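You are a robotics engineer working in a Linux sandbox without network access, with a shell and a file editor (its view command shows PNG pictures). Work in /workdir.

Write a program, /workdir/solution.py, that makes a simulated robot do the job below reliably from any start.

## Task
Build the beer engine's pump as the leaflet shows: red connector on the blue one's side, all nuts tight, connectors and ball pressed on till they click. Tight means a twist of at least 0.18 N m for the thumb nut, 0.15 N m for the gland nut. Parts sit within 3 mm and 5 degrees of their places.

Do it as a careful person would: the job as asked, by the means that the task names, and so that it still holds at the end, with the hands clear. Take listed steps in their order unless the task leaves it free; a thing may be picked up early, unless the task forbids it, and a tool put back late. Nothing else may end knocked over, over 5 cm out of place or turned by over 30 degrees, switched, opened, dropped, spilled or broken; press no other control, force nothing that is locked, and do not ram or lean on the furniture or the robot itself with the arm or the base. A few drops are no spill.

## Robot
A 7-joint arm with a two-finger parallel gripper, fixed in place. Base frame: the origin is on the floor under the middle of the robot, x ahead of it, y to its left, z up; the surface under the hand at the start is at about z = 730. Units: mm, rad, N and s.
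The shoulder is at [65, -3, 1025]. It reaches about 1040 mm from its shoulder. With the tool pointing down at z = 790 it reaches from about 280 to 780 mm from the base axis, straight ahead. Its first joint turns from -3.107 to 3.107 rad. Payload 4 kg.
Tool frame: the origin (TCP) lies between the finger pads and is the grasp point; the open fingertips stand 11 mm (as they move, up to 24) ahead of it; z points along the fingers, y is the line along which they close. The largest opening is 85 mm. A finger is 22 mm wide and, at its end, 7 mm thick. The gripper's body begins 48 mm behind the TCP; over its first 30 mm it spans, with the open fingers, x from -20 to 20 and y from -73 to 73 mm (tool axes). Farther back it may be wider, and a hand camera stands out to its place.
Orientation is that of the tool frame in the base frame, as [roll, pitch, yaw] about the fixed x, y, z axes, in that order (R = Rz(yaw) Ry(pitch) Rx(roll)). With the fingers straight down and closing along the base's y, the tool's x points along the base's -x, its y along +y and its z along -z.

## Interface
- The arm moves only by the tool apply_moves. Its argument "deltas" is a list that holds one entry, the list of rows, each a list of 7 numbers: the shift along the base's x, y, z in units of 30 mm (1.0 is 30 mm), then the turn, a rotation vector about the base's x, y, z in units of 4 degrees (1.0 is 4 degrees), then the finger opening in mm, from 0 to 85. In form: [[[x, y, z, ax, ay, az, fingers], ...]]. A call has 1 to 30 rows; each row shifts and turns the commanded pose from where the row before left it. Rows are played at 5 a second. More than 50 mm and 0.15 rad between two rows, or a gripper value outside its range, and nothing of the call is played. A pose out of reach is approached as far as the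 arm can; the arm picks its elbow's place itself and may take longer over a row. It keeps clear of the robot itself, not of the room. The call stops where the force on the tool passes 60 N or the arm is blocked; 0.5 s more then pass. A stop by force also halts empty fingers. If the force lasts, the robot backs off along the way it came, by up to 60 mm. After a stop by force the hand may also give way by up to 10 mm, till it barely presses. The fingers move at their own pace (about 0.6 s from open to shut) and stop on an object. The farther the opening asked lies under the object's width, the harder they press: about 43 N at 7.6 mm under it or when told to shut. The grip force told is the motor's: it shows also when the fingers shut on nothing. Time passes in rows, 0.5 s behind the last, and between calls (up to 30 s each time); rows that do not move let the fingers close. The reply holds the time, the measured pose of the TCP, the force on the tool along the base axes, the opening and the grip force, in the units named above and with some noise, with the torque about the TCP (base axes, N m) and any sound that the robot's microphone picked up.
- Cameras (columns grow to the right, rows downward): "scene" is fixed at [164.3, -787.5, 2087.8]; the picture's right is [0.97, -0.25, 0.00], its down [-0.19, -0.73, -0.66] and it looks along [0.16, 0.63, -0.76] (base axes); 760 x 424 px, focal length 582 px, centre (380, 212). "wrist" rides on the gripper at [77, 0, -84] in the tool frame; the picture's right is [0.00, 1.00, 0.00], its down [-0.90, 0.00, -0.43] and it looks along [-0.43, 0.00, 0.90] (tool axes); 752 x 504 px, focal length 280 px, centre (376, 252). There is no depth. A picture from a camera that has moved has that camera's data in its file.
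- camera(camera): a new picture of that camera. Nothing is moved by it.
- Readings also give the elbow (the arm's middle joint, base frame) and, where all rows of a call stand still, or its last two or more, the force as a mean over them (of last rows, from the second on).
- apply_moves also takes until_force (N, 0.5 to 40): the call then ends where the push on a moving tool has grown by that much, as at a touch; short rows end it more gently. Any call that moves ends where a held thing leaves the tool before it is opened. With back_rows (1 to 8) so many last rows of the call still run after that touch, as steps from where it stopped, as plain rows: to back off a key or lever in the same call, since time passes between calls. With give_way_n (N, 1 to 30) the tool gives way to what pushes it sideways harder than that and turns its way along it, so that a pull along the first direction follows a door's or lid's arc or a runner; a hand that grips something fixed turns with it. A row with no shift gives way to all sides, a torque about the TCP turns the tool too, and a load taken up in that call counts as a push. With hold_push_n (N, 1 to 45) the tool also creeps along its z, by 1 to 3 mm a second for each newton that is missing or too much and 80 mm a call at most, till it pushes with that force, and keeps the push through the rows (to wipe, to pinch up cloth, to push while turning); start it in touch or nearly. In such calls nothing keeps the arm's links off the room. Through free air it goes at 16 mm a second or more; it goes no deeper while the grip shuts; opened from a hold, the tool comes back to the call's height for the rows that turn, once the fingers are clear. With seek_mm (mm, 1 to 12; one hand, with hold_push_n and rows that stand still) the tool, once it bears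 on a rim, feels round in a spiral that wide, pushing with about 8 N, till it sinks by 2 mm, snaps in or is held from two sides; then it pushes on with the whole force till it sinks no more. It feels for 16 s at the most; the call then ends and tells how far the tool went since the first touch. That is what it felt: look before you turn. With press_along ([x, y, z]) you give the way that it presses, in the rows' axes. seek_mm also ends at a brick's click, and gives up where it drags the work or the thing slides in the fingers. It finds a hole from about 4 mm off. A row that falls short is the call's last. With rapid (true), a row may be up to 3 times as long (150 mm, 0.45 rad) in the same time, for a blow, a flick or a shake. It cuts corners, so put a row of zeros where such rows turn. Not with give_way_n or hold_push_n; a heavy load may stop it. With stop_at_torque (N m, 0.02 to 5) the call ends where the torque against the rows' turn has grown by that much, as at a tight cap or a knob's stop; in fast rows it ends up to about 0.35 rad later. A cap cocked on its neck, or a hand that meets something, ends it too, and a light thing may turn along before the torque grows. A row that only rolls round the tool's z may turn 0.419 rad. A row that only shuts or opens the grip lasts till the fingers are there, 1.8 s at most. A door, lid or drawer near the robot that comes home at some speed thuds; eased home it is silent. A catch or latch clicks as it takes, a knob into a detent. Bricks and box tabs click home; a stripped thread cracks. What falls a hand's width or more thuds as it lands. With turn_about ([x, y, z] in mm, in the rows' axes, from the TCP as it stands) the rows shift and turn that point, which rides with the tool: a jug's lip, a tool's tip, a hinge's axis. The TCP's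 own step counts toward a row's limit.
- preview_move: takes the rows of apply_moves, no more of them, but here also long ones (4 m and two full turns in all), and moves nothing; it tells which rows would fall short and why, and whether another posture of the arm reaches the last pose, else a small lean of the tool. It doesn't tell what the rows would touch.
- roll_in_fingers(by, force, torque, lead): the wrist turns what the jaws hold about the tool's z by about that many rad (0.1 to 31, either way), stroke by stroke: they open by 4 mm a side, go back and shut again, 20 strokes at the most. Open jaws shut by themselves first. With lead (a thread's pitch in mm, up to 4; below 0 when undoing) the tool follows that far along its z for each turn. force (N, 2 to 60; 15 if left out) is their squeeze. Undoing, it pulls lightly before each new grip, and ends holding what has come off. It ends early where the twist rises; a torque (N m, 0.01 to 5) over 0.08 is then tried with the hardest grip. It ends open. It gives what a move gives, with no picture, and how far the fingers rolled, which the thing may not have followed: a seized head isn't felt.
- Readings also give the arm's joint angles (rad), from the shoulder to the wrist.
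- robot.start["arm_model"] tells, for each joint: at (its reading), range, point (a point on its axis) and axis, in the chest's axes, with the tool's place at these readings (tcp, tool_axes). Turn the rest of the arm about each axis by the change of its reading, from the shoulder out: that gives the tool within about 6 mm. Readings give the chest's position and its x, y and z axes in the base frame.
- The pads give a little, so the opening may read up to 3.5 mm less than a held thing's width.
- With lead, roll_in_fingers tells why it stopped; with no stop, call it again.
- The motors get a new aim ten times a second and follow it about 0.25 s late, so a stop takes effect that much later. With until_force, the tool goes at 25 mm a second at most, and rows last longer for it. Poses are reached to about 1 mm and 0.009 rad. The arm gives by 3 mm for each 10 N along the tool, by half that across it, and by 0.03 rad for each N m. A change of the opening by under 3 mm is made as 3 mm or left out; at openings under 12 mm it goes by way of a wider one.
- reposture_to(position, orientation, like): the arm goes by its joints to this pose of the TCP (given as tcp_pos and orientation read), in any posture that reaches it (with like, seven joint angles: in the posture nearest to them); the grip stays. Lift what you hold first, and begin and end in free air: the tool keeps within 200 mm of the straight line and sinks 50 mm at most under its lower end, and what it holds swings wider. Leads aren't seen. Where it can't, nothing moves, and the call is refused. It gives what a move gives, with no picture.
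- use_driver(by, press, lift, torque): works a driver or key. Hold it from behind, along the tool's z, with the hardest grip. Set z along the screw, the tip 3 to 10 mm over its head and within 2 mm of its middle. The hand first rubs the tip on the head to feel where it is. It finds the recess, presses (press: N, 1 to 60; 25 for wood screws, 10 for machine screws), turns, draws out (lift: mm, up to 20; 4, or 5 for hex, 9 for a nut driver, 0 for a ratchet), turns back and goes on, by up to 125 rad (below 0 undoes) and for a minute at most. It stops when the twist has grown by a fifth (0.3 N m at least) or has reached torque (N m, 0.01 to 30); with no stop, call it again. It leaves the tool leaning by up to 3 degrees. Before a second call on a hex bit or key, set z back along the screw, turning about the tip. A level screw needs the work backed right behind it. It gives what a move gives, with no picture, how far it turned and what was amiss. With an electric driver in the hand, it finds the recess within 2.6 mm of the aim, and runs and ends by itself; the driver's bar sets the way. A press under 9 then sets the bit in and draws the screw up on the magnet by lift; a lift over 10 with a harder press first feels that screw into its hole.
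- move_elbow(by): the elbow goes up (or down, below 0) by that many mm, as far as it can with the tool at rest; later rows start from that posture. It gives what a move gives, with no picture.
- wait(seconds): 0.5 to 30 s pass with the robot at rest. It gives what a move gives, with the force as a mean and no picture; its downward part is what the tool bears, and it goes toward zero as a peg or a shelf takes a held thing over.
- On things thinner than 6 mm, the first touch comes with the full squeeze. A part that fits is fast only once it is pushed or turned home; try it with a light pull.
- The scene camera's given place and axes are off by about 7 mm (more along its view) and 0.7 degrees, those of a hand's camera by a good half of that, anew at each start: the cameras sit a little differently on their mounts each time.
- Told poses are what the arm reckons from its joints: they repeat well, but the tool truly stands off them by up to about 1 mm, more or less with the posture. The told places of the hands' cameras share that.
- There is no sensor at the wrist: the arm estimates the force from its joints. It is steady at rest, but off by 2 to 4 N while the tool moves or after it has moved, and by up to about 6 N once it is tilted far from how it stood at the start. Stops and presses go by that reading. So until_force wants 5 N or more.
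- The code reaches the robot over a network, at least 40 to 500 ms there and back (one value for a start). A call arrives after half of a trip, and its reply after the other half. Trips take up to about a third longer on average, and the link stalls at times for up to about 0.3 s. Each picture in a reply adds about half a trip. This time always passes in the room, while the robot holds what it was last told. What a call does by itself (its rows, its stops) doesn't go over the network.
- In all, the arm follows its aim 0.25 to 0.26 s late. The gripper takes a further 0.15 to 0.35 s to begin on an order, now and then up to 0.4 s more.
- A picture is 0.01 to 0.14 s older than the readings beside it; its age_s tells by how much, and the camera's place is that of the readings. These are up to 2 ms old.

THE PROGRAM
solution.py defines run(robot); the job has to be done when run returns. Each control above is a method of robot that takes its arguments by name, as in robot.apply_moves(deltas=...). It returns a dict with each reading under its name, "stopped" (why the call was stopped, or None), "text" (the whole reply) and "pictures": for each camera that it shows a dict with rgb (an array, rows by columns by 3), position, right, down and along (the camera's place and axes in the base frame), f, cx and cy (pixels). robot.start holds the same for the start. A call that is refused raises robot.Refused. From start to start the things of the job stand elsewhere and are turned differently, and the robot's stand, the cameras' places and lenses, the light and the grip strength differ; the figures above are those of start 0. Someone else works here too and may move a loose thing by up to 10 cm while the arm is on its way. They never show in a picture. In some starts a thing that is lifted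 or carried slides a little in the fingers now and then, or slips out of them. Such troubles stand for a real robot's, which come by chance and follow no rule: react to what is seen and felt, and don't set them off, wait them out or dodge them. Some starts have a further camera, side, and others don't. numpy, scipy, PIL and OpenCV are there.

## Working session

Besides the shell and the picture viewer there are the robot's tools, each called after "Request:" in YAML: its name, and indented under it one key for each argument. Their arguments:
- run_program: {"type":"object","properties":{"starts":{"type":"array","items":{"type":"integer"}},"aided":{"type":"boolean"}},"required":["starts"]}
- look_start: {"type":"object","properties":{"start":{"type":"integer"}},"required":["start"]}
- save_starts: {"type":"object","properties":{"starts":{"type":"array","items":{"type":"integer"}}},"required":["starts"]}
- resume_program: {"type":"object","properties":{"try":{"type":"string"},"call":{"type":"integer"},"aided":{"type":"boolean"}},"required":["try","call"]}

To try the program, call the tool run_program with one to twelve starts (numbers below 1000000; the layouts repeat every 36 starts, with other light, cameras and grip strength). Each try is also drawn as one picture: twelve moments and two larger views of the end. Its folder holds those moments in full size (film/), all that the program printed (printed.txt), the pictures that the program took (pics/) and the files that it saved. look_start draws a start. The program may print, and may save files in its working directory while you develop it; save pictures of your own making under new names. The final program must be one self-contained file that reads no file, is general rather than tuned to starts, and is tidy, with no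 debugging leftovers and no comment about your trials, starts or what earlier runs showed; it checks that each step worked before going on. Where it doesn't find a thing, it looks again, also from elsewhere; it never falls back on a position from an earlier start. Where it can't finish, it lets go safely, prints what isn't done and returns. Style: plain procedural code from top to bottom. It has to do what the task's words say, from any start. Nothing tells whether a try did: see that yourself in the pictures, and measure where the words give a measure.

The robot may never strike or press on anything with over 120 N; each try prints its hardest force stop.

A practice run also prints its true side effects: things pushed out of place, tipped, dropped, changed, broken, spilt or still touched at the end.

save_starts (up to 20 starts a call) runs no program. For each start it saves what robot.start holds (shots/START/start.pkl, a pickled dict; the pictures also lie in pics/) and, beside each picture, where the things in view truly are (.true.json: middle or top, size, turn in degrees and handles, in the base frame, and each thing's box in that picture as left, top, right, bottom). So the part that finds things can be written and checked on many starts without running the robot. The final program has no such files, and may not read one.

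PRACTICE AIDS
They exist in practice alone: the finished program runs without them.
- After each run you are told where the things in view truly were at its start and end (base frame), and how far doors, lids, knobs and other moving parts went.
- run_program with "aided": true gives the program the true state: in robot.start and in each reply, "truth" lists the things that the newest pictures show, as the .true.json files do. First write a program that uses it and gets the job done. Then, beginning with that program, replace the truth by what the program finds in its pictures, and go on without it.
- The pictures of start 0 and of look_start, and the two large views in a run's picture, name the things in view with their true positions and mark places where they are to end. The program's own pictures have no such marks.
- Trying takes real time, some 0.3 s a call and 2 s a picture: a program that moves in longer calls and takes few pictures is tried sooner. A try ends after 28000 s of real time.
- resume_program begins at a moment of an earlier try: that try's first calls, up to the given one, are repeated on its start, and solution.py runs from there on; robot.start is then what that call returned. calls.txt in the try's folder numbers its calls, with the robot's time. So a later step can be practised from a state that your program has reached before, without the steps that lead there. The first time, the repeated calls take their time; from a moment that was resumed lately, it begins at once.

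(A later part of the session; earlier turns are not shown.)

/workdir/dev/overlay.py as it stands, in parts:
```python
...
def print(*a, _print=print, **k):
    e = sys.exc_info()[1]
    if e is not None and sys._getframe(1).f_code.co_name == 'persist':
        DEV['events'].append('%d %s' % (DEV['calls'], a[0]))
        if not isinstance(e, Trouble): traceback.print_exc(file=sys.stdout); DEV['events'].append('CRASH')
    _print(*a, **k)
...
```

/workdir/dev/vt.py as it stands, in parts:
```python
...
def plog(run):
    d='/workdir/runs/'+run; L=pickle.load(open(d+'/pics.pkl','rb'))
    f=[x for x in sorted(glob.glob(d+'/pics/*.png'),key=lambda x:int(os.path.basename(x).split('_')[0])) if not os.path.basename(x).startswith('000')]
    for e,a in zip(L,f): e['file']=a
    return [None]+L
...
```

Request:
run_program:
  starts: [900,901,910,915,184,187,191,192,199,207]
  aided: true

```text
start 900: the program ran to its end; ended at 707 s after 319 calls; force stops 0; side effects: none; picture: runs/028_start900/film.png
truly, at the start (base frame, mm): pump base middle [454.0, 313.0, 808.0], turned -45.0 degrees; foot valve middle [163.0, 487.0, 743.0], turned 89.0 degrees; bottom seal middle [322.0, 201.0, 734.0], turned 8.0 degrees; pump barrel middle [240.0, 554.0, 777.0], turned -149.0 degrees; piston middle [326.0, 431.0, 810.0], turned 6.0 degrees; flap valve middle [7.0, 503.0, 736.0], turned -142.0 degrees; top seal middle [233.0, 381.0, 734.0], turned -171.0 degrees; top block middle [661.0, 226.0, 747.0], turned -14.0 degrees; gland seal middle [827.0, 154.0, 734.0], turned -123.0 degrees; thumb nut middle [374.0, 118.0, 737.0], turned 51.0 degrees; thumb nut middle [538.0, 190.0, 737.0], turned 18.0 degrees; thumb nut middle [634.0, 41.0, 737.0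], turned -98.0 degrees; thumb nut middle [541.0, 59.0, 737.0], turned 58.0 degrees; gland nut middle [565.0, -24.0, 741.0], turned -83.0 degrees; rod ball middle [590.0, 108.0, 739.0], turned -22.0 degrees; inlet connector middle [470.0, 67.0, 739.0], turned 133.0 degrees
truly, at the end (base frame, mm): pump base middle [454.0, 313.0, 808.0], turned -45.0 degrees; foot valve middle [163.0, 487.0, 743.0], turned 89.0 degrees; bottom seal middle [322.0, 201.0, 734.0], turned 8.0 degrees; pump barrel middle [240.0, 554.0, 777.0], turned -149.0 degrees; piston middle [326.0, 431.0, 810.0], turned 6.0 degrees; flap valve middle [136.0, 633.0, 736.0], turned -22.0 degrees; top seal middle [233.0, 381.0, 734.0], turned -171.0 degrees; top block middle [661.0, 226.0, 747.0], turned -14.0 degrees; gland seal middle [827.0, 154.0, 734.0], turned -123.0 degrees; thumb nut middle [374.0, 118.0, 737.0], turned 51.0 degrees; thumb nut middle [538.0, 190.0, 737.0], turned 18.0 degrees; thumb nut middle [634.0, 41.0, 737.0], turned -98.0 degrees; thumb nut middle [653.0, -97.0, 737.0], turned 15.0 degrees; gland nut middle [535.0, -6.0, 741.0], turned -116.0 degrees; rod ball middle [590.0, 108.0, 739.0], turned -22.0 degrees; inlet connector middle [470.0, 67.0, 739.0], turned 133.0 degrees
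0 fitted; thumb n 180/o>0/s 83; flap va ?>0/s 52; gland n 0/s>0/s 16

start 901: the program ran to its end; ended at 624 s after 333 calls; force stops 0; side effects: none; picture: runs/028_start901/film.png
truly, at the start (base frame, mm): pump base middle [343.0, 310.0, 808.0], turned 136.0 degrees; foot valve middle [425.0, 386.0, 743.0], turned -149.0 degrees; bottom seal middle [37.0, 542.0, 734.0], turned 17.0 degrees; pump barrel middle [191.0, 566.0, 777.0], turned 42.0 degrees; piston middle [91.0, 616.0, 810.0], turned 85.0 degrees; flap valve middle [112.0, 421.0, 736.0], turned -109.0 degrees; top seal middle [443.0, 457.0, 734.0], turned 31.0 degrees; top block middle [678.0, 299.0, 747.0], turned -36.0 degrees; gland seal middle [330.0, 523.0, 734.0], turned -104.0 degrees; thumb nut middle [539.0, 47.0, 737.0], turned -151.0 degrees; thumb nut middle [787.0, 148.0, 737.0], turned 140.0 degrees; thumb nut middle [527.0, 232.0, 737.0], turned -133.0 degrees; thumb nut middle [478.0, 88.0, 737.0], turned 137.0 degrees; gland nut middle [201.0, 375.0, 741.0], turned 65.0 degrees; rod ball middle [563.0, -20.0, 739.0], turned -102.0 degrees; inlet connector middle [578.0, 382.0, 739.0], turned -118.0 degrees
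truly, at the end (base frame, mm): pump base middle [343.0, 310.0, 808.0], turned 136.0 degrees; foot valve middle [425.0, 386.0, 743.0], turned -149.0 degrees; bottom seal middle [37.0, 542.0, 734.0], turned 17.0 degrees; pump barrel middle [191.0, 566.0, 777.0], turned 42.0 degrees; piston middle [680.0, -20.0, 744.0], turned 129.0 degrees; flap valve middle [112.0, 421.0, 736.0], turned -109.0 degrees; top seal middle [443.0, 457.0, 734.0], turned 31.0 degrees; top block middle [643.0, 260.0, 747.0], turned 113.0 degrees; gland seal middle [330.0, 523.0, 734.0], turned -104.0 degrees; thumb nut middle [631.0, -105.0, 737.0], turned 125.0 degrees; thumb nut middle [787.0, 148.0, 737.0], turned 140.0 degrees; thumb nut middle [527.0, 232.0, 737.0], turned -133.0 degrees; thumb nut middle [478.0, 88.0, 737.0], turned 137.0 degrees; gland nut middle [201.0, 375.0, 741.0], turned 65.0 degrees; rod ball middle [563.0, -20.0, 739.0], turned -102.0 degrees; inlet connector middle [578.0, 382.0, 739.0], turned -118.0 degrees
0 fitted; raise piston: it is not to be found; top blo 180/o>0/s 48; thumb n 180/o>0/s 99

start 910: the program ran to its end; ended at 708 s after 463 calls; force stops 0; side effects: none; picture: runs/028_start910/film.png
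truly, at the start (base frame, mm): pump base middle [508.0, -57.0, 808.0], turned 19.0 degrees; foot valve middle [374.0, -81.0, 743.0], turned -80.0 degrees; bottom seal middle [352.0, 119.0, 734.0], turned 53.0 degrees; pump barrel middle [431.0, 270.0, 777.0], turned 2.0 degrees; piston middle [534.0, 397.0, 810.0], turned 127.0 degrees; flap valve middle [447.0, 136.0, 736.0], turned 30.0 degrees; top seal middle [405.0, 407.0, 734.0], turned -157.0 degrees; top block middle [557.0, -278.0, 747.0], turned 128.0 degrees; gland seal middle [534.0, 82.0, 734.0], turned -26.0 degrees; thumb nut middle [322.0, 19.0, 737.0], turned -14.0 degrees; thumb nut middle [312.0, -106.0, 737.0], turned 93.0 degrees; thumb nut middle [436.0, -263.0, 737.0], turned -78.0 degrees; thumb nut middle [566.0, -462.0, 737.0], turned 19.0 degrees; gland nut middle [309.0, -188.0, 741.0], turned -92.0 degrees; rod ball middle [627.0, -417.0, 739.0], turned 158.0 degrees; inlet connector middle [390.0, -369.0, 739.0], turned 44.0 degrees
truly, at the end (base frame, mm): pump base middle [508.0, -57.0, 808.0], turned 19.0 degrees; foot valve middle [314.0, 334.0, 743.0], turned -160.0 degrees; bottom seal middle [352.0, 119.0, 734.0], turned 53.0 degrees; pump barrel middle [437.0, 263.0, 756.0], turned -58.0 degrees; piston middle [534.0, 397.0, 810.0], turned 127.0 degrees; flap valve middle [550.0, 196.0, 736.0], turned 11.0 degrees; top seal middle [405.0, 407.0, 734.0], turned -157.0 degrees; top block middle [557.0, -278.0, 747.0], turned 128.0 degrees; thumb nut middle [322.0, 19.0, 737.0], turned -14.0 degrees; thumb nut middle [316.0, 473.0, 737.0], turned 170.0 degrees; thumb nut middle [436.0, -263.0, 737.0], turned -78.0 degrees; thumb nut middle [566.0, -462.0, 737.0], turned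 19.0 degrees; gland nut middle [309.0, -188.0, 741.0], turned -92.0 degrees; rod ball middle [627.0, -417.0, 739.0], turned 158.0 degrees; inlet connector middle [390.0, -369.0, 739.0], turned 44.0 degrees; outlet connector middle [379.0, -301.0, 739.0], turned 18.0 degrees
0 fitted; flap va 180/o>0/s 51; raise barrel: it could not be stood up; thumb n 90/l>0/s 47; foot va 90/l>0/s 48

start 915: the program ran to its end; ended at 435 s after 246 calls; force stops 0; side effects: none; picture: runs/028_start915/film.png
truly, at the start (base frame, mm): pump base middle [508.0, 51.0, 808.0], turned 97.0 degrees; foot valve middle [370.0, 248.0, 743.0], turned 11.0 degrees; bottom seal middle [375.0, 389.0, 734.0], turned -70.0 degrees; pump barrel middle [597.0, 354.0, 777.0], turned 40.0 degrees; piston middle [516.0, 381.0, 810.0], turned -62.0 degrees; flap valve middle [459.0, 286.0, 736.0], turned -172.0 degrees; top seal middle [797.0, 314.0, 734.0], turned 65.0 degrees; top block middle [625.0, -230.0, 747.0], turned -178.0 degrees; gland seal middle [457.0, -246.0, 734.0], turned 65.0 degrees; thumb nut middle [411.0, 220.0, 737.0], turned -77.0 degrees; thumb nut middle [567.0, -433.0, 737.0], turned 179.0 degrees; thumb nut middle [409.0, -93.0, 737.0], turned -38.0 degrees; thumb nut middle [677.0, -400.0, 737.0], turned -15.0 degrees; gland nut middle [510.0, -518.0, 741.0], turned -82.0 degrees; rod ball middle [390.0, -464.0, 739.0], turned -164.0 degrees; inlet connector middle [461.0, -148.0, 739.0], turned 132.0 degrees
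truly, at the end (base frame, mm): pump base middle [508.0, 51.0, 808.0], turned 97.0 degrees; foot valve middle [370.0, 248.0, 743.0], turned 11.0 degrees; bottom seal middle [375.0, 389.0, 734.0], turned -70.0 degrees; pump barrel middle [597.0, 354.0, 777.0], turned 40.0 degrees; piston middle [516.0, 381.0, 810.0], turned -62.0 degrees; top seal middle [797.0, 314.0, 734.0], turned 65.0 degrees; top block middle [625.0, -230.0, 747.0], turned -178.0 degrees; gland seal middle [457.0, -246.0, 734.0], turned 65.0 degrees; thumb nut middle [411.0, 220.0, 737.0], turned -77.0 degrees; thumb nut middle [567.0, -433.0, 737.0], turned 179.0 degrees; thumb nut middle [409.0, -93.0, 737.0], turned -38.0 degrees; thumb nut middle [631.0, -85.0, 737.0], turned 6.0 degrees; gland nut middle [510.0, -518.0, 741.0], turned -82.0 degrees; rod ball middle [390.0, -464.0, 739.0], turned -164.0 degrees; inlet connector middle [461.0, -148.0, 739.0], turned 132.0 degrees; outlet connector middle [529.0, -336.0, 739.0], turned 73.0 degrees
0 fitted; thumb n 90/l>0/s 47; flap va 180/o>0/s 51; topple gland nut: it is not to be found

start 184: the program ran to its end; ended at 3685 s after 1701 calls; force stops 0; side effects: eng nut3 on the floor; picture: runs/028_start184/film.png
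truly, at the start (base frame, mm): pump base middle [536.0, 424.0, 808.0], turned 132.0 degrees; foot valve middle [391.0, 464.0, 743.0], turned -154.0 degrees; bottom seal middle [389.0, 187.0, 734.0], turned -167.0 degrees; pump barrel middle [588.0, 238.0, 777.0], turned 66.0 degrees; piston middle [364.0, 335.0, 810.0], turned -173.0 degrees; flap valve middle [236.0, 339.0, 736.0], turned -110.0 degrees; top seal middle [250.0, 459.0, 734.0], turned 8.0 degrees; top block middle [773.0, 266.0, 747.0], turned -50.0 degrees; gland seal middle [775.0, -52.0, 734.0], turned -63.0 degrees; thumb nut middle [694.0, -106.0, 737.0], turned -85.0 degrees; thumb nut middle [609.0, 130.0, 737.0], turned 51.0 degrees; thumb nut middle [463.0, 332.0, 737.0], turned -53.0 degrees; thumb nut middle [836.0, 187.0, 737.0], turned -67.0 degrees; gland nut middle [741.0, 56.0, 741.0], turned 129.0 degrees; rod ball middle [857.0, 121.0, 739.0], turned -128.0 degrees; inlet connector middle [700.0, 169.0, 739.0], turned 28.0 degrees
truly, at the end (base frame, mm): pump base middle [513.0, 412.0, 808.0], turned 127.0 degrees; bottom seal middle [499.0, 401.0, 760.0], turned -71.0 degrees; pump barrel middle [498.0, 401.0, 811.0], turned 82.0 degrees; piston middle [499.0, 402.0, 851.0], turned -179.0 degrees; top block middle [499.0, 401.0, 871.0], turned 127.0 degrees; gland seal middle [775.0, -52.0, 734.0], turned -63.0 degrees; thumb nut middle [574.0, 414.0, 745.0], turned -64.0 degrees; thumb nut middle [443.0, 410.0, 882.0], turned 52.0 degrees; thumb nut middle [507.0, 458.0, 882.0], turned -4.0 degrees; gland nut middle [741.0, 56.0, 741.0], turned 129.0 degrees; rod ball middle [857.0, 121.0, 739.0], turned -128.0 degrees; inlet connector middle [700.0, 169.0, 739.0], turned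 28.0 degrees; outlet connector middle [654.0, -12.0, 739.0], turned 145.0 degrees; leaflet middle [746.0, 560.0, 863.0], turned -48.0 degrees
11 fitted; 459 top block: it does not go on; 578 top block: it does not go on; 716 top block: it does not go on; top block@718 stopped in row 26: the held thing left the tool; the command; 719 top block: it slipped out of the fingers; thumb nut 2@1051 stopped in row 7: the held thing left the tool; the commande; 1052 thumb nut 2: it slipped out of the fingers; 1327 thumb nut 3: it does not go on; thumb nut 3@1420 heard: thud, thud, thud | fingers rolled: 4.538 | stopped: t; thumb nut 4@1540 heard: thud | f

start 187: the program ran to its end; ended at 2667 s after 993 calls; force stops 0; side effects: none; picture: runs/028_start187/film.png
truly, at the start (base frame, mm): pump base middle [590.0, 9.0, 808.0], turned 17.0 degrees; foot valve middle [367.0, 143.0, 743.0], turned -155.0 degrees; bottom seal middle [675.0, 404.0, 734.0], turned -121.0 degrees; pump barrel middle [511.0, 210.0, 777.0], turned -114.0 degrees; piston middle [638.0, 295.0, 810.0], turned -16.0 degrees; flap valve middle [413.0, 227.0, 736.0], turned 86.0 degrees; top seal middle [409.0, 331.0, 734.0], turned 172.0 degrees; top block middle [582.0, -215.0, 747.0], turned -21.0 degrees; gland seal middle [420.0, -78.0, 734.0], turned -77.0 degrees; thumb nut middle [620.0, -420.0, 737.0], turned -89.0 degrees; thumb nut middle [407.0, -405.0, 737.0], turned -7.0 degrees; thumb nut middle [364.0, 59.0, 737.0], turned -123.0 degrees; thumb nut middle [488.0, -386.0, 737.0], turned 156.0 degrees; gland nut middle [435.0, -134.0, 741.0], turned 38.0 degrees; rod ball middle [451.0, 33.0, 739.0], turned 114.0 degrees; inlet connector middle [356.0,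 -389.0, 739.0], turned 5.0 degrees
truly, at the end (base frame, mm): pump base middle [590.0, 9.0, 808.0], turned 17.0 degrees; bottom seal middle [584.0, 26.0, 760.0], turned -135.0 degrees; pump barrel middle [586.0, 25.0, 811.0], turned -116.0 degrees; piston middle [586.0, 26.0, 851.0], turned -40.0 degrees; flap valve middle [587.0, 26.0, 799.0], turned 57.0 degrees; top block middle [585.0, 26.0, 871.0], turned 17.0 degrees; thumb nut middle [635.0, -1.0, 882.0], turned -78.0 degrees; thumb nut middle [535.0, 52.0, 882.0], turned 22.0 degrees; thumb nut middle [612.0, 75.0, 882.0], turned -148.0 degrees; thumb nut middle [558.0, -25.0, 882.0], turned 174.0 degrees; gland nut middle [585.0, 26.0, 891.0], turned -21.0 degrees; rod ball middle [451.0, 33.0, 739.0], turned 114.0 degrees; inlet connector middle [607.0, -48.0, 776.0], turned 20.0 degrees; outlet connector middle [498.0, -318.0, 750.0], turned 13.0 degrees; pump spares carton middle [850.0, -440.0, 780.0], turned -97.0 degrees
14 fitted; foot valve@52 heard: thud | stopped in row 9: the held thing left the tool; 53 foot valve: it slipped out of the fingers; flap valve@220 heard: thud; thumb nut 4@382 stopped in row 5: the held thing left the tool; the commande; 383 thumb nut 4: it slipped out of the fingers; red connector@670 stopped in row 6: the held thing left the tool; the commande; 671 red connector: it slipped out of the fingers; 776 red connector: it is not to be found; 830 red connector: it is not to be found; 883 red co

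start 191: the program ran to its end; ended at 2065 s after 735 calls; force stops 0; side effects: none; picture: runs/028_start191/film.png
truly, at the start (base frame, mm): pump base middle [347.0, 407.0, 808.0], turned -47.0 degrees; foot valve middle [131.0, 449.0, 743.0], turned 59.0 degrees; bottom seal middle [276.0, 557.0, 734.0], turned -86.0 degrees; pump barrel middle [419.0, 761.0, 777.0], turned 42.0 degrees; piston middle [45.0, 588.0, 810.0], turned -117.0 degrees; flap valve middle [109.0, 506.0, 736.0], turned -82.0 degrees; top seal middle [242.0, 678.0, 734.0], turned -149.0 degrees; top block middle [454.0, 591.0, 747.0], turned -153.0 degrees; gland seal middle [412.0, 175.0, 734.0], turned 137.0 degrees; thumb nut middle [184.0, 402.0, 737.0], turned -73.0 degrees; thumb nut middle [525.0, 477.0, 737.0], turned 113.0 degrees; thumb nut middle [615.0, 65.0, 737.0], turned 155.0 degrees; thumb nut middle [656.0, 118.0, 737.0], turned -11.0 degrees; gland nut middle [773.0, 283.0, 741.0], turned -115.0 degrees; rod ball middle [306.0, 260.0, 739.0], turned 139.0 degrees; inlet connector middle [560.0, -5.0, 739.0], turned 81.0 degrees
truly, at the end (base frame, mm): pump base middle [347.0, 407.0, 808.0], turned -48.0 degrees; bottom seal middle [361.0, 420.0, 760.0], turned -113.0 degrees; top block middle [360.0, 420.0, 871.0], turned -47.0 degrees; thumb nut middle [362.0, 476.0, 882.0], turned -113.0 degrees; thumb nut middle [357.0, 363.0, 882.0], turned 116.0 degrees; thumb nut middle [416.0, 417.0, 882.0], turned 159.0 degrees; thumb nut middle [303.0, 422.0, 882.0], turned -34.0 degrees; gland nut middle [360.0, 420.0, 891.0], turned -95.0 degrees; rod ball middle [360.0, 420.0, 934.0], turned -57.0 degrees; inlet connector middle [304.0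, 368.0, 776.0], turned -47.0 degrees; outlet connector middle [332.0, 393.0, 895.0], turned 71.0 degrees
16 fitted;

start 192: the program ran to its end; ended at 2072 s after 761 calls; force stops 0; side effects: none; picture: runs/028_start192/film.png
truly, at the start (base frame, mm): pump base middle [371.0, 462.0, 808.0], turned -129.0 degrees; foot valve middle [-10.0, 620.0, 743.0], turned -110.0 degrees; bottom seal middle [333.0, 744.0, 734.0], turned -124.0 degrees; pump barrel middle [272.0, 621.0, 777.0], turned -124.0 degrees; piston middle [158.0, 774.0, 810.0], turned -36.0 degrees; flap valve middle [109.0, 659.0, 736.0], turned 165.0 degrees; top seal middle [181.0, 488.0, 734.0], turned 72.0 degrees; top block middle [599.0, 385.0, 747.0], turned -163.0 degrees; gland seal middle [689.0, 229.0, 734.0], turned 31.0 degrees; thumb nut middle [211.0, 413.0, 737.0], turned 112.0 degrees; thumb nut middle [379.0, 227.0, 737.0], turned 12.0 degrees; thumb nut middle [244.0, 289.0, 737.0], turned -46.0 degrees; thumb nut middle [619.0, 144.0, 737.0], turned 18.0 degrees; gland nut middle [286.0, 341.0, 741.0], turned 141.0 degrees; rod ball middle [512.0, 210.0, 739.0], turned -118.0 degrees; inlet connector middle [350.0, 306.0, 739.0], turned 24.0 degrees
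truly, at the end (base frame, mm): pump base middle [371.0, 462.0, 808.0], turned -129.0 degrees; bottom seal middle [384.0, 450.0, 760.0], turned -141.0 degrees; pump barrel middle [385.0, 452.0, 811.0], turned -143.0 degrees; piston middle [385.0, 452.0, 851.0], turned -64.0 degrees; top block middle [385.0, 452.0, 871.0], turned -129.0 degrees; thumb nut middle [441.0, 457.0, 882.0], turned -114.0 degrees; thumb nut middle [390.0, 395.0, 882.0], turned -5.0 degrees; thumb nut middle [379.0, 507.0, 882.0], turned -74.0 degrees; thumb nut middle [328.0, 445.0, 882.0], turned 42.0 degrees; gland nut middle [385.0, 452.0, 891.0], turned 151.0 degrees; rod ball middle [385.0, 452.0, 934.0], turned -58.0 degrees; inlet connector middle [326.0, 499.0, 776.0], turned -128.0 degrees; outlet connector middle [355.0, 477.0, 895.0], turned -168.0 degrees; leaflet middle [617.0, 638.0, 863.0], turned -46.0 degrees
16 fitted; flap valve@220 heard: thud; gland seal@439 stopped in row 1: the held thing left the tool; the commande; 688 ball: it did not click; 702 ball: it did not click; 716 ball: it did not click; 730 ball: it did not click; 744 ball: it did not click; 758 ball: it did not click

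start 199: the program ran to its end; ended at 2155 s after 758 calls; force stops 0; side effects: none; picture: runs/028_start199/film.png
truly, at the start (base frame, mm): pump base middle [384.0, 384.0, 808.0], turned -45.0 degrees; foot valve middle [471.0, 555.0, 743.0], turned -52.0 degrees; bottom seal middle [264.0, 266.0, 734.0], turned -7.0 degrees; pump barrel middle [321.0, 543.0, 777.0], turned 160.0 degrees; piston middle [299.0, 781.0, 810.0], turned 130.0 degrees; flap valve middle [245.0, 592.0, 736.0], turned -3.0 degrees; top seal middle [409.0, 731.0, 734.0], turned 57.0 degrees; top block middle [589.0, 315.0, 747.0], turned -62.0 degrees; gland seal middle [376.0, 223.0, 734.0], turned 136.0 degrees; thumb nut middle [235.0, 429.0, 737.0], turned -46.0 degrees; thumb nut middle [555.0, 451.0, 737.0], turned -86.0 degrees; thumb nut middle [484.0, 126.0, 737.0], turned -77.0 degrees; thumb nut middle [654.0, -37.0, 737.0], turned 1.0 degrees; gland nut middle [469.0, 466.0, 741.0], turned -20.0 degrees; rod ball middle [528.0, 212.0, 739.0], turned 58.0 degrees; inlet connector middle [511.0, 74.0, 739.0], turned 88.0 degrees
truly, at the end (base frame, mm): pump base middle [384.0, 384.0, 808.0], turned -45.0 degrees; bottom seal middle [396.0, 395.0, 760.0], turned -13.0 degrees; pump barrel middle [396.0, 397.0, 811.0], turned 145.0 degrees; piston middle [397.0, 397.0, 851.0], turned 104.0 degrees; top block middle [397.0, 397.0, 871.0], turned -45.0 degrees; thumb nut middle [397.0, 453.0, 882.0], turned -88.0 degrees; thumb nut middle [396.0, 339.0, 882.0], turned -113.0 degrees; thumb nut middle [453.0, 396.0, 882.0], turned -115.0 degrees; thumb nut middle [340.0, 396.0, 882.0], turned -11.0 degrees; gland nut middle [397.0, 397.0,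 891.0], turned -31.0 degrees; rod ball middle [397.0, 397.0, 934.0], turned 140.0 degrees; inlet connector middle [342.0, 343.0, 776.0], turned -56.0 degrees; outlet connector middle [369.0, 370.0, 895.0], turned 65.0 degrees; leaflet middle [654.0, 581.0, 863.0], turned -52.0 degrees
16 fitted;

start 207: the program ran to its end; ended at 2217 s after 719 calls; force stops 0; side effects: none; picture: runs/028_start207/film.png
truly, at the start (base frame, mm): pump base middle [355.0, 356.0, 808.0], turned -45.0 degrees; foot valve middle [471.0, 211.0, 743.0], turned 78.0 degrees; bottom seal middle [123.0, 449.0, 734.0], turned -127.0 degrees; pump barrel middle [455.0, 600.0, 777.0], turned -176.0 degrees; piston middle [256.0, 513.0, 810.0], turned 41.0 degrees; flap valve middle [387.0, 541.0, 736.0], turned 143.0 degrees; top seal middle [136.0, 638.0, 734.0], turned -126.0 degrees; top block middle [580.0, 288.0, 747.0], turned 30.0 degrees; gland seal middle [407.0, 204.0, 734.0], turned -19.0 degrees; thumb nut middle [657.0, 3.0, 737.0], turned -85.0 degrees; thumb nut middle [732.0, 87.0, 737.0], turned 86.0 degrees; thumb nut middle [292.0, 202.0, 737.0], turned -39.0 degrees; thumb nut middle [486.0, 46.0, 737.0], turned 123.0 degrees; gland nut middle [590.0, 41.0, 741.0], turned 66.0 degrees; rod ball middle [643.0, 104.0, 739.0], turned 165.0 degrees; inlet connector middle [527.0, 121.0, 739.0], turned -52.0 degrees
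truly, at the end (base frame, mm): pump base middle [356.0, 356.0, 808.0], turned -45.0 degrees; top block middle [369.0, 368.0, 871.0], turned -45.0 degrees; thumb nut middle [368.0, 425.0, 882.0], turned -53.0 degrees; thumb nut middle [368.0, 311.0, 882.0], turned 129.0 degrees; thumb nut middle [312.0, 368.0, 882.0], turned -73.0 degrees; thumb nut middle [425.0, 368.0, 882.0], turned 125.0 degrees; gland nut middle [369.0, 368.0, 891.0], turned 96.0 degrees; rod ball middle [369.0, 368.0, 934.0], turned 144.0 degrees; outlet connector middle [341.0, 340.0, 895.0], turned 72.0 degrees
16 fitted; thumb nut 2@291 stopped in row 5: the held thing left the tool; the commande; 292 thumb nut 2: it slipped out of the fingers
```

```bash
cd /workdir; awk '/== ball/{n++} n==1' runs/028_start192/out.txt | grep -v " pic " | cut -c1-250 | tail -42 | sed 's/take_standing.//; s/array//'
```

```text
  653 1896s stand_up/set_down/let_go/set_grip   ('tcp', ([569.3, 215.4, 764. ])) F [ 1.4 -0.6  1.3] w 39.1 0.0 q [-0.01 -0.15  1.77 -0.3 ] [0.3  1.32] 
  654 1898s stand_up/set_down/let_go/rise   ('tcp', ([569. , 215.2, 804.2])) F [ 1.6 -1.1 -0.4] w 38.9 0.0 q [-0.01 -0.15  1.83 -0.31] [0.3  1.27] 
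  655 1900s take/look_from/travel   ('tcp', ([554.3, 215.2, 894.9])) F [1.2 1.2 0.9] w 39.1 0.1 q [-0.04  0.02  1.09 -0.08] [0.39 0.68] 
    > confirm ball True [554.63 216.18 730.  ] [ 0. -0.  1.] 0.78
  657 1902s take/travel   ('tcp', ([554.7, 215.5, 803.9])) F [0.7 0.6 1.4] w 38.9 0.1 q [-0.03  0.03  0.88 -0.08] [0.39 0.81] 
  658 1903s take/travel   ('tcp', ([554.8, 215.6, 802.6])) F [0.6 0.5 1.2] w 39.1 0.1 q [-0.03  0.03  0.87 -0.08] [0.39 0.81] 
    > confirm ball True [554.64 216.07 730.  ] [ 0. -0.  1.] 0.77
    > confirm ball True [554.54 216.06 730.  ] [ 0. -0.  1.] 0.78
  660 1905s take  until_force=12 ('tcp', ([554.7, 215.7, 772.5])) F [0.6 0.8 0.8] w 38.9 0.0 q [-0.03  0.03  0.81 -0.09] [0.39 0.86] 
  661 1906s take/settle   ('tcp', ([554.5, 215.6, 772.9])) F [0.8 1.  0.6] w 38.9 0.0 q [-0.03  0.03  0.79 -0.08] [0.39 0.85] 
  662 1907s take/settle   ('tcp', ([554.8, 216. , 772. ])) F [0.8 1.3 0.8] w 39.1 0.1 q [-0.03  0.04  0.79 -0.08] [0.39 0.85] 
  663 1908s take   ('tcp', ([554.4, 216.8, 768.6])) F [0.8 0.8 1. ] w 38.9 0.1 q [-0.03  0.03  0.79 -0.09] [0.39 0.86] 
  664 1910s take/set_grip   ('tcp', ([554.3, 216.7, 768.6])) F [0.9 0.7 1.1] w 20.0 36.5 q [-0.03  0.03  0.79 -0.09] [0.39 0.86] 
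  665 1911s take/pause wait  ('tcp', ([554.3, 216.7, 768.6])) F [0.9 0.6 1.1] w 20.0 35.5 q [-0.03  0.03  0.79 -0.09] [0.39 0.86] 
  666 1913s take   ('part', ([ 73.45, 280.19,  28.2 ])) F [0.9 1.8 1.2] w 20.0 35.8 q [-0.03  0.03  0.85 -0.08] [0.39 0.81] 
    > check_hold ball [-0.26 -0.01 -0.  ] 0.71
  668 1917s bring/travel   ('part', ([  0.51,  -0.44, 226.7 ])) F [0.9 0.7 0.6] w 20.0 35.5 q [-0.18  0.11  1.39 -0.14] [0.85 0.64] 
    > check_hold ball [ 0.04  0.05 -0.  ] 0.73
    > refit_pump 0.51 [383.92 450.59 730.  ] 0.91
    > sight ball [-1.38 -0.  ] 0.78
  670 1920s feel_in/hold_at  until_force=10 ('part', ([ -1.04,   0.36, 204.  ])) F [1.7 0.9 1.1] w 20.0 36.2 q [-0.18  0.11  1.33 -0.14] [0.85 0.66] 
  671 1921s feel_in/lower  until_force=8 ('part', ([ -1.29,   0.03, 189.  ])) F [1.4 0.7 2.3] w 20.0 35.7 q [-0.18  0.11  1.29 -0.14] [0.85 0.67] 
  672 1923s press  hold_push_n=18 ('part', ([ -1.57,  -0.11, 188.7 ])) F [-1.1 -3.2 18.4] w 20.0 35.4 q [-0.18  0.11  1.28 -0.14] [0.85 0.67] 
  673 1925s press  hold_push_n=25 ('part', ([ -2.17,   0.14, 188.4 ])) F [-0.8 -2.5 23.6] w 20.0 35.7 q [-0.18  0.11  1.27 -0.14] [0.85 0.66] 
  674 1926s press   ('part', ([ -1.59,  -0.01, 187.3 ])) F [-0.6 -1.8 14.6] w 20.0 35.8 q [-0.18  0.12  1.27 -0.14] [0.85 0.66] heard: snap
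  675 1928s let_go/set_grip   ('tcp', ([385.2, 451.7, 955.9])) F [1.2 0.6 2. ] w 31.3 0.0 q [-0.18  0.12  1.26 -0.14] [0.85 0.66] 
  676 1929s let_go/rise   ('tcp', ([385.5, 451.4, 971.7])) F [1.1 1.3 1.4] w 31.3 0.2 q [-0.18  0.12  1.32 -0.14] [0.85 0.66] 
  677 1932s seen_in_place/inspect/look_from/travel   ('tcp', ([368.8, 449.5, 980. ])) F [1.4 0.4 1.3] w 60.5 0.0 q [ 0.01 -0.01  1.32 -0.91] [0.96 0.61] 
  678 1933s seen_in_place/inspect/look_from/travel   ('tcp', ([368.9, 449.5, 996.1])) F [1.9 1.4 1.4] w 60.5 0.0 q [ 0.01 -0.01  1.36 -0.92] [0.97 0.6 ] 
  680 1937s seen_in_place/inspect/look_from/travel   ('tcp', ([388.7, 435.6, 995.4])) F [-0.6  0.5  2.4] w 60.5 0.0 q [-0.41  0.25  1.37  0.75] [0.71 0.64] 
    > refit_pump 0.21 [384.29 450.66 730.  ] 0.89
    > seen_in_place ball True [ -1.5   -0.45 188.  ] [0.87, 0.85] 0.36 [(([ -1.49,  -0.29, 204.  ]), 0)]
  682 1940s press_home/travel   ('tcp', ([384.6, 451.9, 996.2])) F [0.8 1.7 1.9] w 0.0 25.8 q [-0.18  0.11  1.39 -0.14] [0.85 0.64] 
  683 1943s press_home  until_force=7 ('tcp', ([384.6, 452.2, 974.4])) F [1.7 0.6 4. ] w 0.0 25.7 q [-0.18  0.12  1.33 -0.14] [0.85 0.65] 
  684 1945s press_home/press  hold_push_n=20 ('tcp', ([384.7, 452.5, 974.2])) F [-1.  -3.3 20.7] w 0.0 25.6 q [-0.18  0.12  1.31 -0.14] [0.85 0.65] 
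  685 1946s press_home/press  hold_push_n=30 ('tcp', ([384.6, 452.3, 974.1])) F [-1.6 -3.8 30. ] w 0.0 25.5 q [-0.18  0.12  1.3  -0.14] [0.85 0.65] 
  686 1948s press_home/press  hold_push_n=40 ('tcp', ([384.6, 452.3, 974. ])) F [-3.3 -6.5 40. ] w 0.0 25.6 q [-0.18  0.12  1.29 -0.14] [0.85 0.64] 
  687 1949s press_home/press   ('tcp', ([384.6, 452.4, 974.1])) F [-0.7 -2.4 25.7] w 0.0 26.5 q [-0.18  0.12  1.3  -0.14] [0.85 0.64] 
  688 1950s press_home/rise   ('tcp', ([384.7, 452.2, 983.1])) F [1.  0.2 1. ] w 0.0 25.6 q [-0.18  0.12  1.35 -0.14] [0.85 0.65] 
ball: it did not click
  689 1952s free_hand/set_grip   ('tcp', ([384.7, 452.2, 983. ])) F [0.9 0.2 1.5] w 12.0 0.0 q [-0.18  0.12  1.35 -0.14] [0.85 0.65] 
  690 1953s free_hand/rise   ('tcp', ([ 384.7,  452.3, 1013. ])) F [1.3 0.9 1.7] w 12.0 0.1 q [-0.18  0.11  1.44 -0.13] [0.86 0.63] 
```

```bash
cd /workdir; grep -n "^==\|^[a-z]" runs/028_start184/out.txt | cut -c1-100; awk '/== top block/{n++} n==1' runs/028_start184/out.txt | grep -v " pic " | cut -c1-200 | sed 's/take_standing.//; s/array//; s/ q \[.*\] \[.*\]//' | head -90
```

```text
145:== foot valve 113
185:== bottom seal 141
225:== barrel 169
268:== piston 200
306:== flap valve 228
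389:== top seal 294
431:== top block 324
592:top block: it does not go on
600:== top block 466
734:top block: it does not go on
742:== top block 585
895:top block: it does not go on
899:top block: it slipped out of the fingers
918:== top block 735
1150:== thumb nut 1 938
1263:== thumb nut 2 1036
1284:thumb nut 2: it slipped out of the fingers
1303:== thumb nut 2 1068
1464:== thumb nut 3 1208
1602:thumb nut 3: it does not go on
1610:== thumb nut 3 1334
1726:== thumb nut 4 1435
1859:thumb nut 4: it does not get tight
1861:== thumb nut 4 1552
1894:thumb nut 4: it does not get tight
1896:== thumb nut 4 1581
1930:thumb nut 4: it does not get tight
1932:== thumb nut 4 1611
1967:thumb nut 4: it does not get tight
1969:== thumb nut 4 1642
2001:thumb nut 4: it does not get tight
2003:== thumb nut 4 1670
2037:thumb nut 4: it does not get tight
== top block 324
  325 582s move_aside/take_anyhow/take/look_from/travel   ('tcp', ([748.7, 258.2, 900.4])) F [-0.4 -1.9  0.4] w 44.5 0.1 
    > confirm top block True [772.39 265.95 730.  ] [0. 0. 1.] 0.85
  327 585s move_aside/take_anyhow/take/travel   ('tcp', ([771.5, 266. , 805.9])) F [ 1.  -0.6  2. ] w 44.5 0.0 
  328 586s move_aside/take_anyhow/take/travel   ('tcp', ([771.2, 265.8, 802.3])) F [ 1.8 -0.2  1.4] w 44.5 0.1 
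    > confirm top block True [772.67 265.7  730.  ] [0. 0. 1.] 0.85
    > confirm top block True [772.6  265.75 730.  ] [0. 0. 1.] 0.84
  330 588s move_aside/take_anyhow/take  until_force=12 ('tcp', ([771.3, 265.1, 780.4])) F [ 0.9 -2.   1.1] w 44.5 0.1 
  331 589s move_aside/take_anyhow/take/settle   ('tcp', ([772.3, 265.9, 782.3])) F [ 0.2 -2.4  0.2] w 44.5 0.0 
  332 591s move_aside/take_anyhow/take   ('tcp', ([772.4, 265.4, 779.9])) F [ 0.7 -2.1 -0.5] w 44.5 0.0 
  333 593s move_aside/take_anyhow/take/set_grip   ('tcp', ([772.4, 265.4, 780. ])) F [ 0.7 -1.8 -0.5] w 23.6 37.6 
  334 594s move_aside/take_anyhow/take/pause wait  ('tcp', ([772.4, 265.4, 780. ])) F [ 0.7 -1.9 -0.5] w 23.6 37.5 
  335 596s move_aside/take_anyhow/take   ('part', ([-274.63, -134.31,   23.71])) F [ 0.5 -2.7 -3.2] w 23.6 37.6 
    > check_hold top block [-0.07 -0.26 -0.01] 0.76
  337 601s move_aside/set_down/travel   ('part', ([-180.76,  130.23,   46.03])) F [ 1.  -0.1 -2. ] w 23.6 38.0 
  338 602s move_aside/set_down/travel   ('part', ([-180.67,  131.25,   20.65])) F [-0.5 -0.9 -1.3] w 23.6 38.1 
  339 604s move_aside/set_down  until_force=8 ('part', ([-180.4 ,  131.68,    5.86])) F [ 0.5 -2.7 -1.3] w 23.6 37.6 
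  340 606s move_aside/set_down  until_force=6 ('part', ([-180.43,  131.2 ,    2.44])) F [ 0.6 -0.6  3.4] w 23.6 37.6 
  341 608s move_aside/set_down/let_go/set_grip   ('tcp', ([505.1, 179.1, 780.1])) F [ 0.6 -1.4  0.4] w 44.1 0.0 
  342 609s move_aside/set_down/let_go/rise   ('tcp', ([504.8, 178.9, 817.6])) F [ 0.3 -2.1 -1.1] w 44.1 0.1 
  343 611s take/look_from/travel   ('tcp', ([505.3, 179.2, 901.9])) F [-1.1 -1.3 -0.9] w 44.1 0.1 
    > confirm top block True [504.8 179.3 730. ] [0. 0. 1.] 0.82
  345 613s take/travel   ('tcp', ([503.7, 178.7, 803.6])) F [ 0.9 -1.4  0.4] w 44.1 0.1 
  346 614s take/travel   ('tcp', ([504. , 178.8, 802. ])) F [-0.8 -0.8  1.5] w 44.1 0.1 
    > confirm top block True [504.92 179.07 730.  ] [0. 0. 1.] 0.86
    > confirm top block True [504.88 179.12 730.  ] [0. 0. 1.] 0.84
  348 617s take  until_force=12 ('tcp', ([504.6, 178.9, 779.8])) F [-0.8 -1.5  0.6] w 44.1 0.1 
  349 618s take/settle   ('tcp', ([504.6, 179. , 780.2])) F [-0.8 -1.5  0.6] w 44.1 0.0 
  350 619s take   ('tcp', ([504.8, 179.1, 777.3])) F [ 1.4 -2.4  0.7] w 44.1 0.0 
  351 622s take/set_grip   ('tcp', ([504.8, 179.2, 777.2])) F [ 1.3 -1.8  0.6] w 23.6 38.2 
  352 623s take/pause wait  ('tcp', ([504.8, 179.2, 777.2])) F [ 1.3 -1.7  0.7] w 23.6 38.1 
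  353 625s take   ('part', ([-180.7 ,  130.38,   30.83])) F [-0.9 -1.3 -4.1] w 23.6 37.8 
    > check_hold top block [-0.21  0.15  0.  ] 0.85
  355 632s bring/travel   ('part', ([ -0.65,  -2.02, 224.74])) F [-1.1 -2.6 -3.9] w 23.6 37.5 
  356 634s bring/travel move_elbow  ('part', ([ -0.48,  -2.3 , 224.73])) F [ 0.4 -2.7 -2.7] w 23.6 37.6 
    > check_hold top block [-0.15  0.4   0.01] 0.79
    > followed [-0.39  0.39 -0.62] [ 0.15 -0.85  0.15]
    > refit_pump 0.7 [499.34 402.65 730.2 ] 0.71
    > sight top block [ 0.99 -0.79] 0.0
  358 637s feel_in/hold_at  until_force=10 ('part', ([  1.08,  -0.65, 202.39])) F [ 0.7 -2.5 -1.2] w 23.6 37.1 
  359 638s feel_in/hold_at/settle   ('part', ([  1.08,  -0.89, 204.07])) F [ 0.8 -1.2 -2.5] w 23.6 37.3 
  360 643s feel_in/lower  until_force=8 ('part', ([  1.  ,   0.86, 153.3 ])) F [-0.2 -1.5 -1.1] w 23.6 37.9 
  361 644s feel_in/hold_at  until_force=10 ('part', ([  0.02,   0.75, 152.59])) F [-0.5 -1.1 -0.5] w 23.6 38.2 
  362 645s feel_in/hold_at/settle   ('part', ([ -0.01,  -0.61, 152.76])) F [ 0.1 -1.  -1.8] w 23.6 37.9 
  363 646s feel_in/hold_at/settle   ('part', ([  0.24,   0.69, 153.39])) F [ 1.  -1.5 -2.2] w 23.6 37.7 
  364 647s feel_in/hold_at/settle   ('part', ([ -0.15,  -0.62, 152.16])) F [-0.1 -1.7 -2.2] w 23.6 38.1 
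  365 649s feel_in/lower  until_force=10 ('part', ([  0.07,  -0.2 , 146.97])) F [-0.9 -1.5  1. ] w 23.6 37.2 stopped in row 5: the force on the tool change
  366 651s feel_in   ('part', ([ -0.1 ,   0.33, 150.68])) F [ 0.6 -2.5 -2.3] w 23.6 37.8 
    > check_hold top block [ 0.13  0.17 -0.  ] 0.81
    > followed [0.46 0.04 0.66] [0.51 0.98 0.84]
  368 653s feel_in/hold_at  until_force=10 ('part', ([ -0.32,   0.33, 150.15])) F [ 0.  -1.2 -1.9] w 23.6 38.3 
  369 655s feel_in/lower  until_force=10 ('part', ([ -1.16,  -0.31, 146.03])) F [-0.7 -1.7  0.6] w 23.6 37.5 stopped in row 6: the force on the tool change
  370 656s feel_in   ('part', ([ -0.55,   0.42, 149.76])) F [ 0.1 -1.8 -3.7] w 23.2 37.3 
  371 657s feel_in/hold_at  until_force=10 ('part', ([  0.79,   0.66, 149.36])) F [ 0.4 -1.8 -2.9] w 23.2 37.6 
  372 658s feel_in/hold_at/settle   ('part', ([  0.41,  -1.31, 148.81])) F [ 0.7 -1.2 -3.9] w 23.2 37.6 
  373 660s feel_in/hold_at/settle   ('part', ([ -0.13,  -0.44, 149.52])) F [ 0.7 -2.1 -1.9] w 23.2 37.5 
  374 662s feel_in/lower  until_force=10 ('part', ([ -0.21,  -0.82, 146.1 ])) F [-0.6 -2.6  1.7] w 23.2 37.7 stopped in row 5: the force on the tool change
  375 663s feel_in   ('part', ([ -0.26,  -0.6 , 149.91])) F [-1.4 -1.1 -3.2] w 23.2 37.9 
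  376 664s feel_in/hold_at  until_force=10 ('part', ([  0.61,   1.15, 149.37])) F [ 1.  -0.4 -2.8] w 23.2 37.9 
  377 666s feel_in/lower  until_force=10 ('part', ([  0.3 ,   0.93, 146.15])) F [-0.1 -1.6  0.5] w 23.2 37.6 stopped in row 5: the force on the tool change
  378 667s feel_in   ('part', ([  0.22,   1.37, 150.08])) F [ 0.1 -1.5 -2.5] w 23.2 37.9 
    > check_hold top block [ 0.16  0.08 -0.  ] 0.74
    > followed [ 0.53 -0.14 -0.28] [0.59 0.55 2.09]
  380 669s feel_in/hold_at  until_force=10 ('part', ([ -0.68,  -0.14, 149.72])) F [-0.5 -1.2 -1.9] w 23.2 37.4 
  381 671s feel_in/lower  until_force=10 ('part', ([ -0.84,  -0.68, 146.5 ])) F [-0.2 -1.5  0.2] w 23.2 37.4 stopped in row 5: the force on the tool change
  382 673s feel_in   ('part', ([ -0.6 ,   0.33, 150.53])) F [ 0.6 -1.2 -4. ] w 23.2 37.9 
  383 674s feel_in/hold_at  until_force=10 ('part', ([  1.52,  -0.46, 148.12])) F [ 0.4 -2.4 -2.1] w 23.2 37.5 
  384 675s feel_in/hold_at/settle   ('part', ([  1.39,  -0.66, 149.61])) F [ 1.7 -2.8 -2.4] w 23.2 37.8 
  385 677s feel_in/lower  until_force=10 ('part', ([  0.64,  -0.85, 146.1 ])) F [ 0.6 -2.8 -2. ] w 23.2 37.8 stopped in row 5: the force on the tool change
  386 678s feel_in   ('part', ([  0.8 ,  -0.32, 149.91])) F [ 0.1 -1.  -3.4] w 23.2 37.6 
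  387 679s feel_in/hold_at  until_force=10 ('part', ([ -0.24,   2.49, 149.58])) F [ 0.6  0.5 -1.2] w 23.2 37.5 
  388 680s feel_in/hold_at/settle   ('part', ([ -0.22,   1.54, 147.85])) F [-1.4 -3.  -1.7] w 23.2 38.2 
  389 682s feel_in/hold_at/settle   ('part', ([ -0.61,   1.87, 149.56])) F [ 0.8 -0.7 -1.9] w 23.2 37.7 
  390 683s feel_in/hold_at/settle   ('part', ([ -0.01,   0.57, 150.13])) F [ 0.4 -1.9 -2.9] w 23.2 38.0 
  391 685s feel_in/lower  until_force=10 ('part', ([ -0.11,   1.59, 146.34])) F [ 1.  -1.5 -1.6] w 23.2 37.9 stopped in row 4: the force on the tool change
  392 686s feel_in   ('part', ([ -0.14,   0.76, 150.23])) F [ 0.7 -1.7 -2. ] w 23.2 37.5 
    > check_hold top block [-0.16 -0.15  0.  ] 0.73
    > followed [ 0.3  -0.37 -0.32] [0.29 0.8  1.02]
  394 688s feel_in/hold_at  until_force=10 ('part', ([ -0.78,  -1.91, 148.19])) F [-0.8 -1.9 -2.5] w 23.2 38.1 
  395 689s feel_in/hold_at/settle   ('part', ([ -0.8,  -1.7, 150.4])) F [ 0.8 -1.3 -2.4] w 23.2 37.9 
  396 690s feel_in/hold_at/settle   ('part', ([ -0.21,  -0.53, 149.22])) F [ 0.4 -1.2 -1.1] w 23.2 37.1 
  397 691s feel_in/hold_at/settle   ('part', ([ -0.82,  -1.9 , 148.29])) F [ 0.8 -1.4 -1.6] w 23.2 37.9 
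  398 693s feel_in/lower  until_force=10 ('part', ([ -0.55,  -3.05, 144.47])) F [ 2.6 -1.2 -1.5] w 23.2 37.7 stopped in row 6: the force on the tool change
  399 695s feel_in   ('part', ([ -0.68,  -2.8 , 146.87])) F [ 3.2  0.4 -2.9] w 23.2 38.0 
  400 696s feel_in/hold_at  until_force=10 ('part', ([  0.24,  -1.45, 148.11])) F [ 4.8  1.1 -2.5] w 23.2 37.5 
  401 697s feel_in/hold_at/settle   ('part', ([  0.36,  -1.3 , 148.21])) F [ 6.1  1.4 -2.2] w 23.2 37.7 
  402 698s feel_in/hold_at/settle   ('part', ([  0.76,  -0.42, 148.43])) F [ 7.1  1.7 -0.3] w 23.2 38.2 
  403 699s feel_in/hold_at/settle   ('part', ([  2.86,   5.25, 148.25])) F [ 2.8 -1.2  2.9] w 23.2 37.7 
  404 701s feel_in/lower  until_force=10 ('part', ([  2.56,   3.84, 146.62])) F [ 2.3 -1.2  0.9] w 23.2 37.9 stopped in row 5: the force on the tool change
  405 703s feel_in   ('part', ([  3.27,   5.8 , 150.78])) F [ 1.  -1.1 -2.7] w 23.2 37.5 
```

```bash
cd /workdir/dev; cat > t33.py <<'EOF'
from vt import *
for run in ('028_start184','026_start184','026_start185'):
    L=plog(run)
    for i in (20,45,60,80,95):
        e=L[i]; print(run,i,e['tag'][:30],e['pump'][0],e['pump'][1][:,2]*1000,np.degrees(np.arctan2(e['pump'][1][1,0],e['pump'][1][0,0])),[(t['centre'],t['yaw']) for t in e['truth'] or [] if t['name']=='pump base'])
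EOF
python3 t33.py; grep -n "pic .*feel_in\|pic .*bring" ../runs/028_start184/out.txt | sed -n '8,40p' | awk '{printf "%s:%s:%s ", $2,$4,$5}'
```

```text
028_start184 20 :survey/sweep/look_from/look [522.84 412.75 730.  ] [   0.    0. 1000.] 132.48885523748208 [([536.0, 424.0, 808.0], 132.0)]
028_start184 45 foot valve:seen_in_place/inspe [499.56 402.18 730.2 ] [-22.61 -12.46 999.67] 127.49944300545488 [([513.0, 413.0, 808.0], 127.0)]
028_start184 60 barrel:seen_in_place/inspect/l [499.88 402.33 730.2 ] [-22.63 -12.41 999.67] 127.38884369290432 [([513.0, 413.0, 808.0], 127.0)]
028_start184 80 flap valve:seen_in_place/inspe [499.74 402.54 730.2 ] [-22.62 -12.43 999.67] 127.43557013029226 [([513.0, 413.0, 808.0], 127.0)]
028_start184 95 top block:bring/look [499.75 402.5  730.2 ] [-22.63 -12.42 999.67] 127.39617860016114 [([513.0, 413.0, 808.0], 127.0)]
026_start184 20 :draw_base_nearer/inspect/look [499.16 402.35 729.9 ] [ -5.84  -8.84 999.94] 124.69703430512156 []
026_start184 45 barrel:seen_in_place/inspect/l [499.05 402.6  730.01] [-17.84 -18.93 999.66] 130.67002660458937 []
026_start184 60 top seal:take_standing/take/lo [499.05 402.83 730.01] [-17.83 -18.93 999.66] 130.67960433629932 []
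026_start184 80 top block:feel_in/look [499.26 402.84 730.01] [-17.85 -18.92 999.66] 130.63319767594237 []
026_start184 95 top block:find/look_round/look [499.26 402.84 730.01] [-17.85 -18.92 999.66] 130.63319767594237 []
026_start185 20 :draw_base_nearer/inspect/look [451.95 496.62 730.  ] [-10.1  -9.7 999.9] -57.82902999645409 []
026_start185 45 barrel:seen_in_place/inspect/l [453.73 497.58 730.  ] [-10.88  -8.82 999.9 ] -62.64347737467739 []
026_start185 60 flap valve:seen_in_place/inspe [453.77 498.01 730.  ] [-10.88  -8.82 999.9 ] -62.65795478240693 []
026_start185 80 top block:bring/look [453.63 497.83 730.  ] [-10.88  -8.83 999.9 ] -62.606339342767896 []
026_start185 95 thumb nut 2:seen_in_place/insp [453.68 497.41 730.  ] [-10.9  -8.8 999.9] -62.75845592668813 []
264:77:bring/look 270:78:feel_in/look 283:79:feel_in/look 309:85:bring/look 313:86:bring/look 357:95:bring/look 367:96:feel_in/look 379:97:feel_in/look 393:98:feel_in/look 412:99:feel_in/look 429:100:feel_in/look 441:101:feel_in/look 456:102:feel_in/look 480:106:bring/look 488:107:feel_in/look 501:108:feel_in/look 514:109:feel_in/look 527:110:feel_in/look 540:111:feel_in/look 557:112:feel_in/look 576:113:feel_in/look 600:117:bring/look 609:118:feel_in/look 624:119:feel_in/look 639:120:feel_in/look 657:121:feel_in/look 675:122:feel_in/look 691:123:feel_in/look 710:124:feel_in/look 749:136:bring/look 754:137:feel_in/look 771:138:feel_in/look 786:139:feel_in/look 
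```

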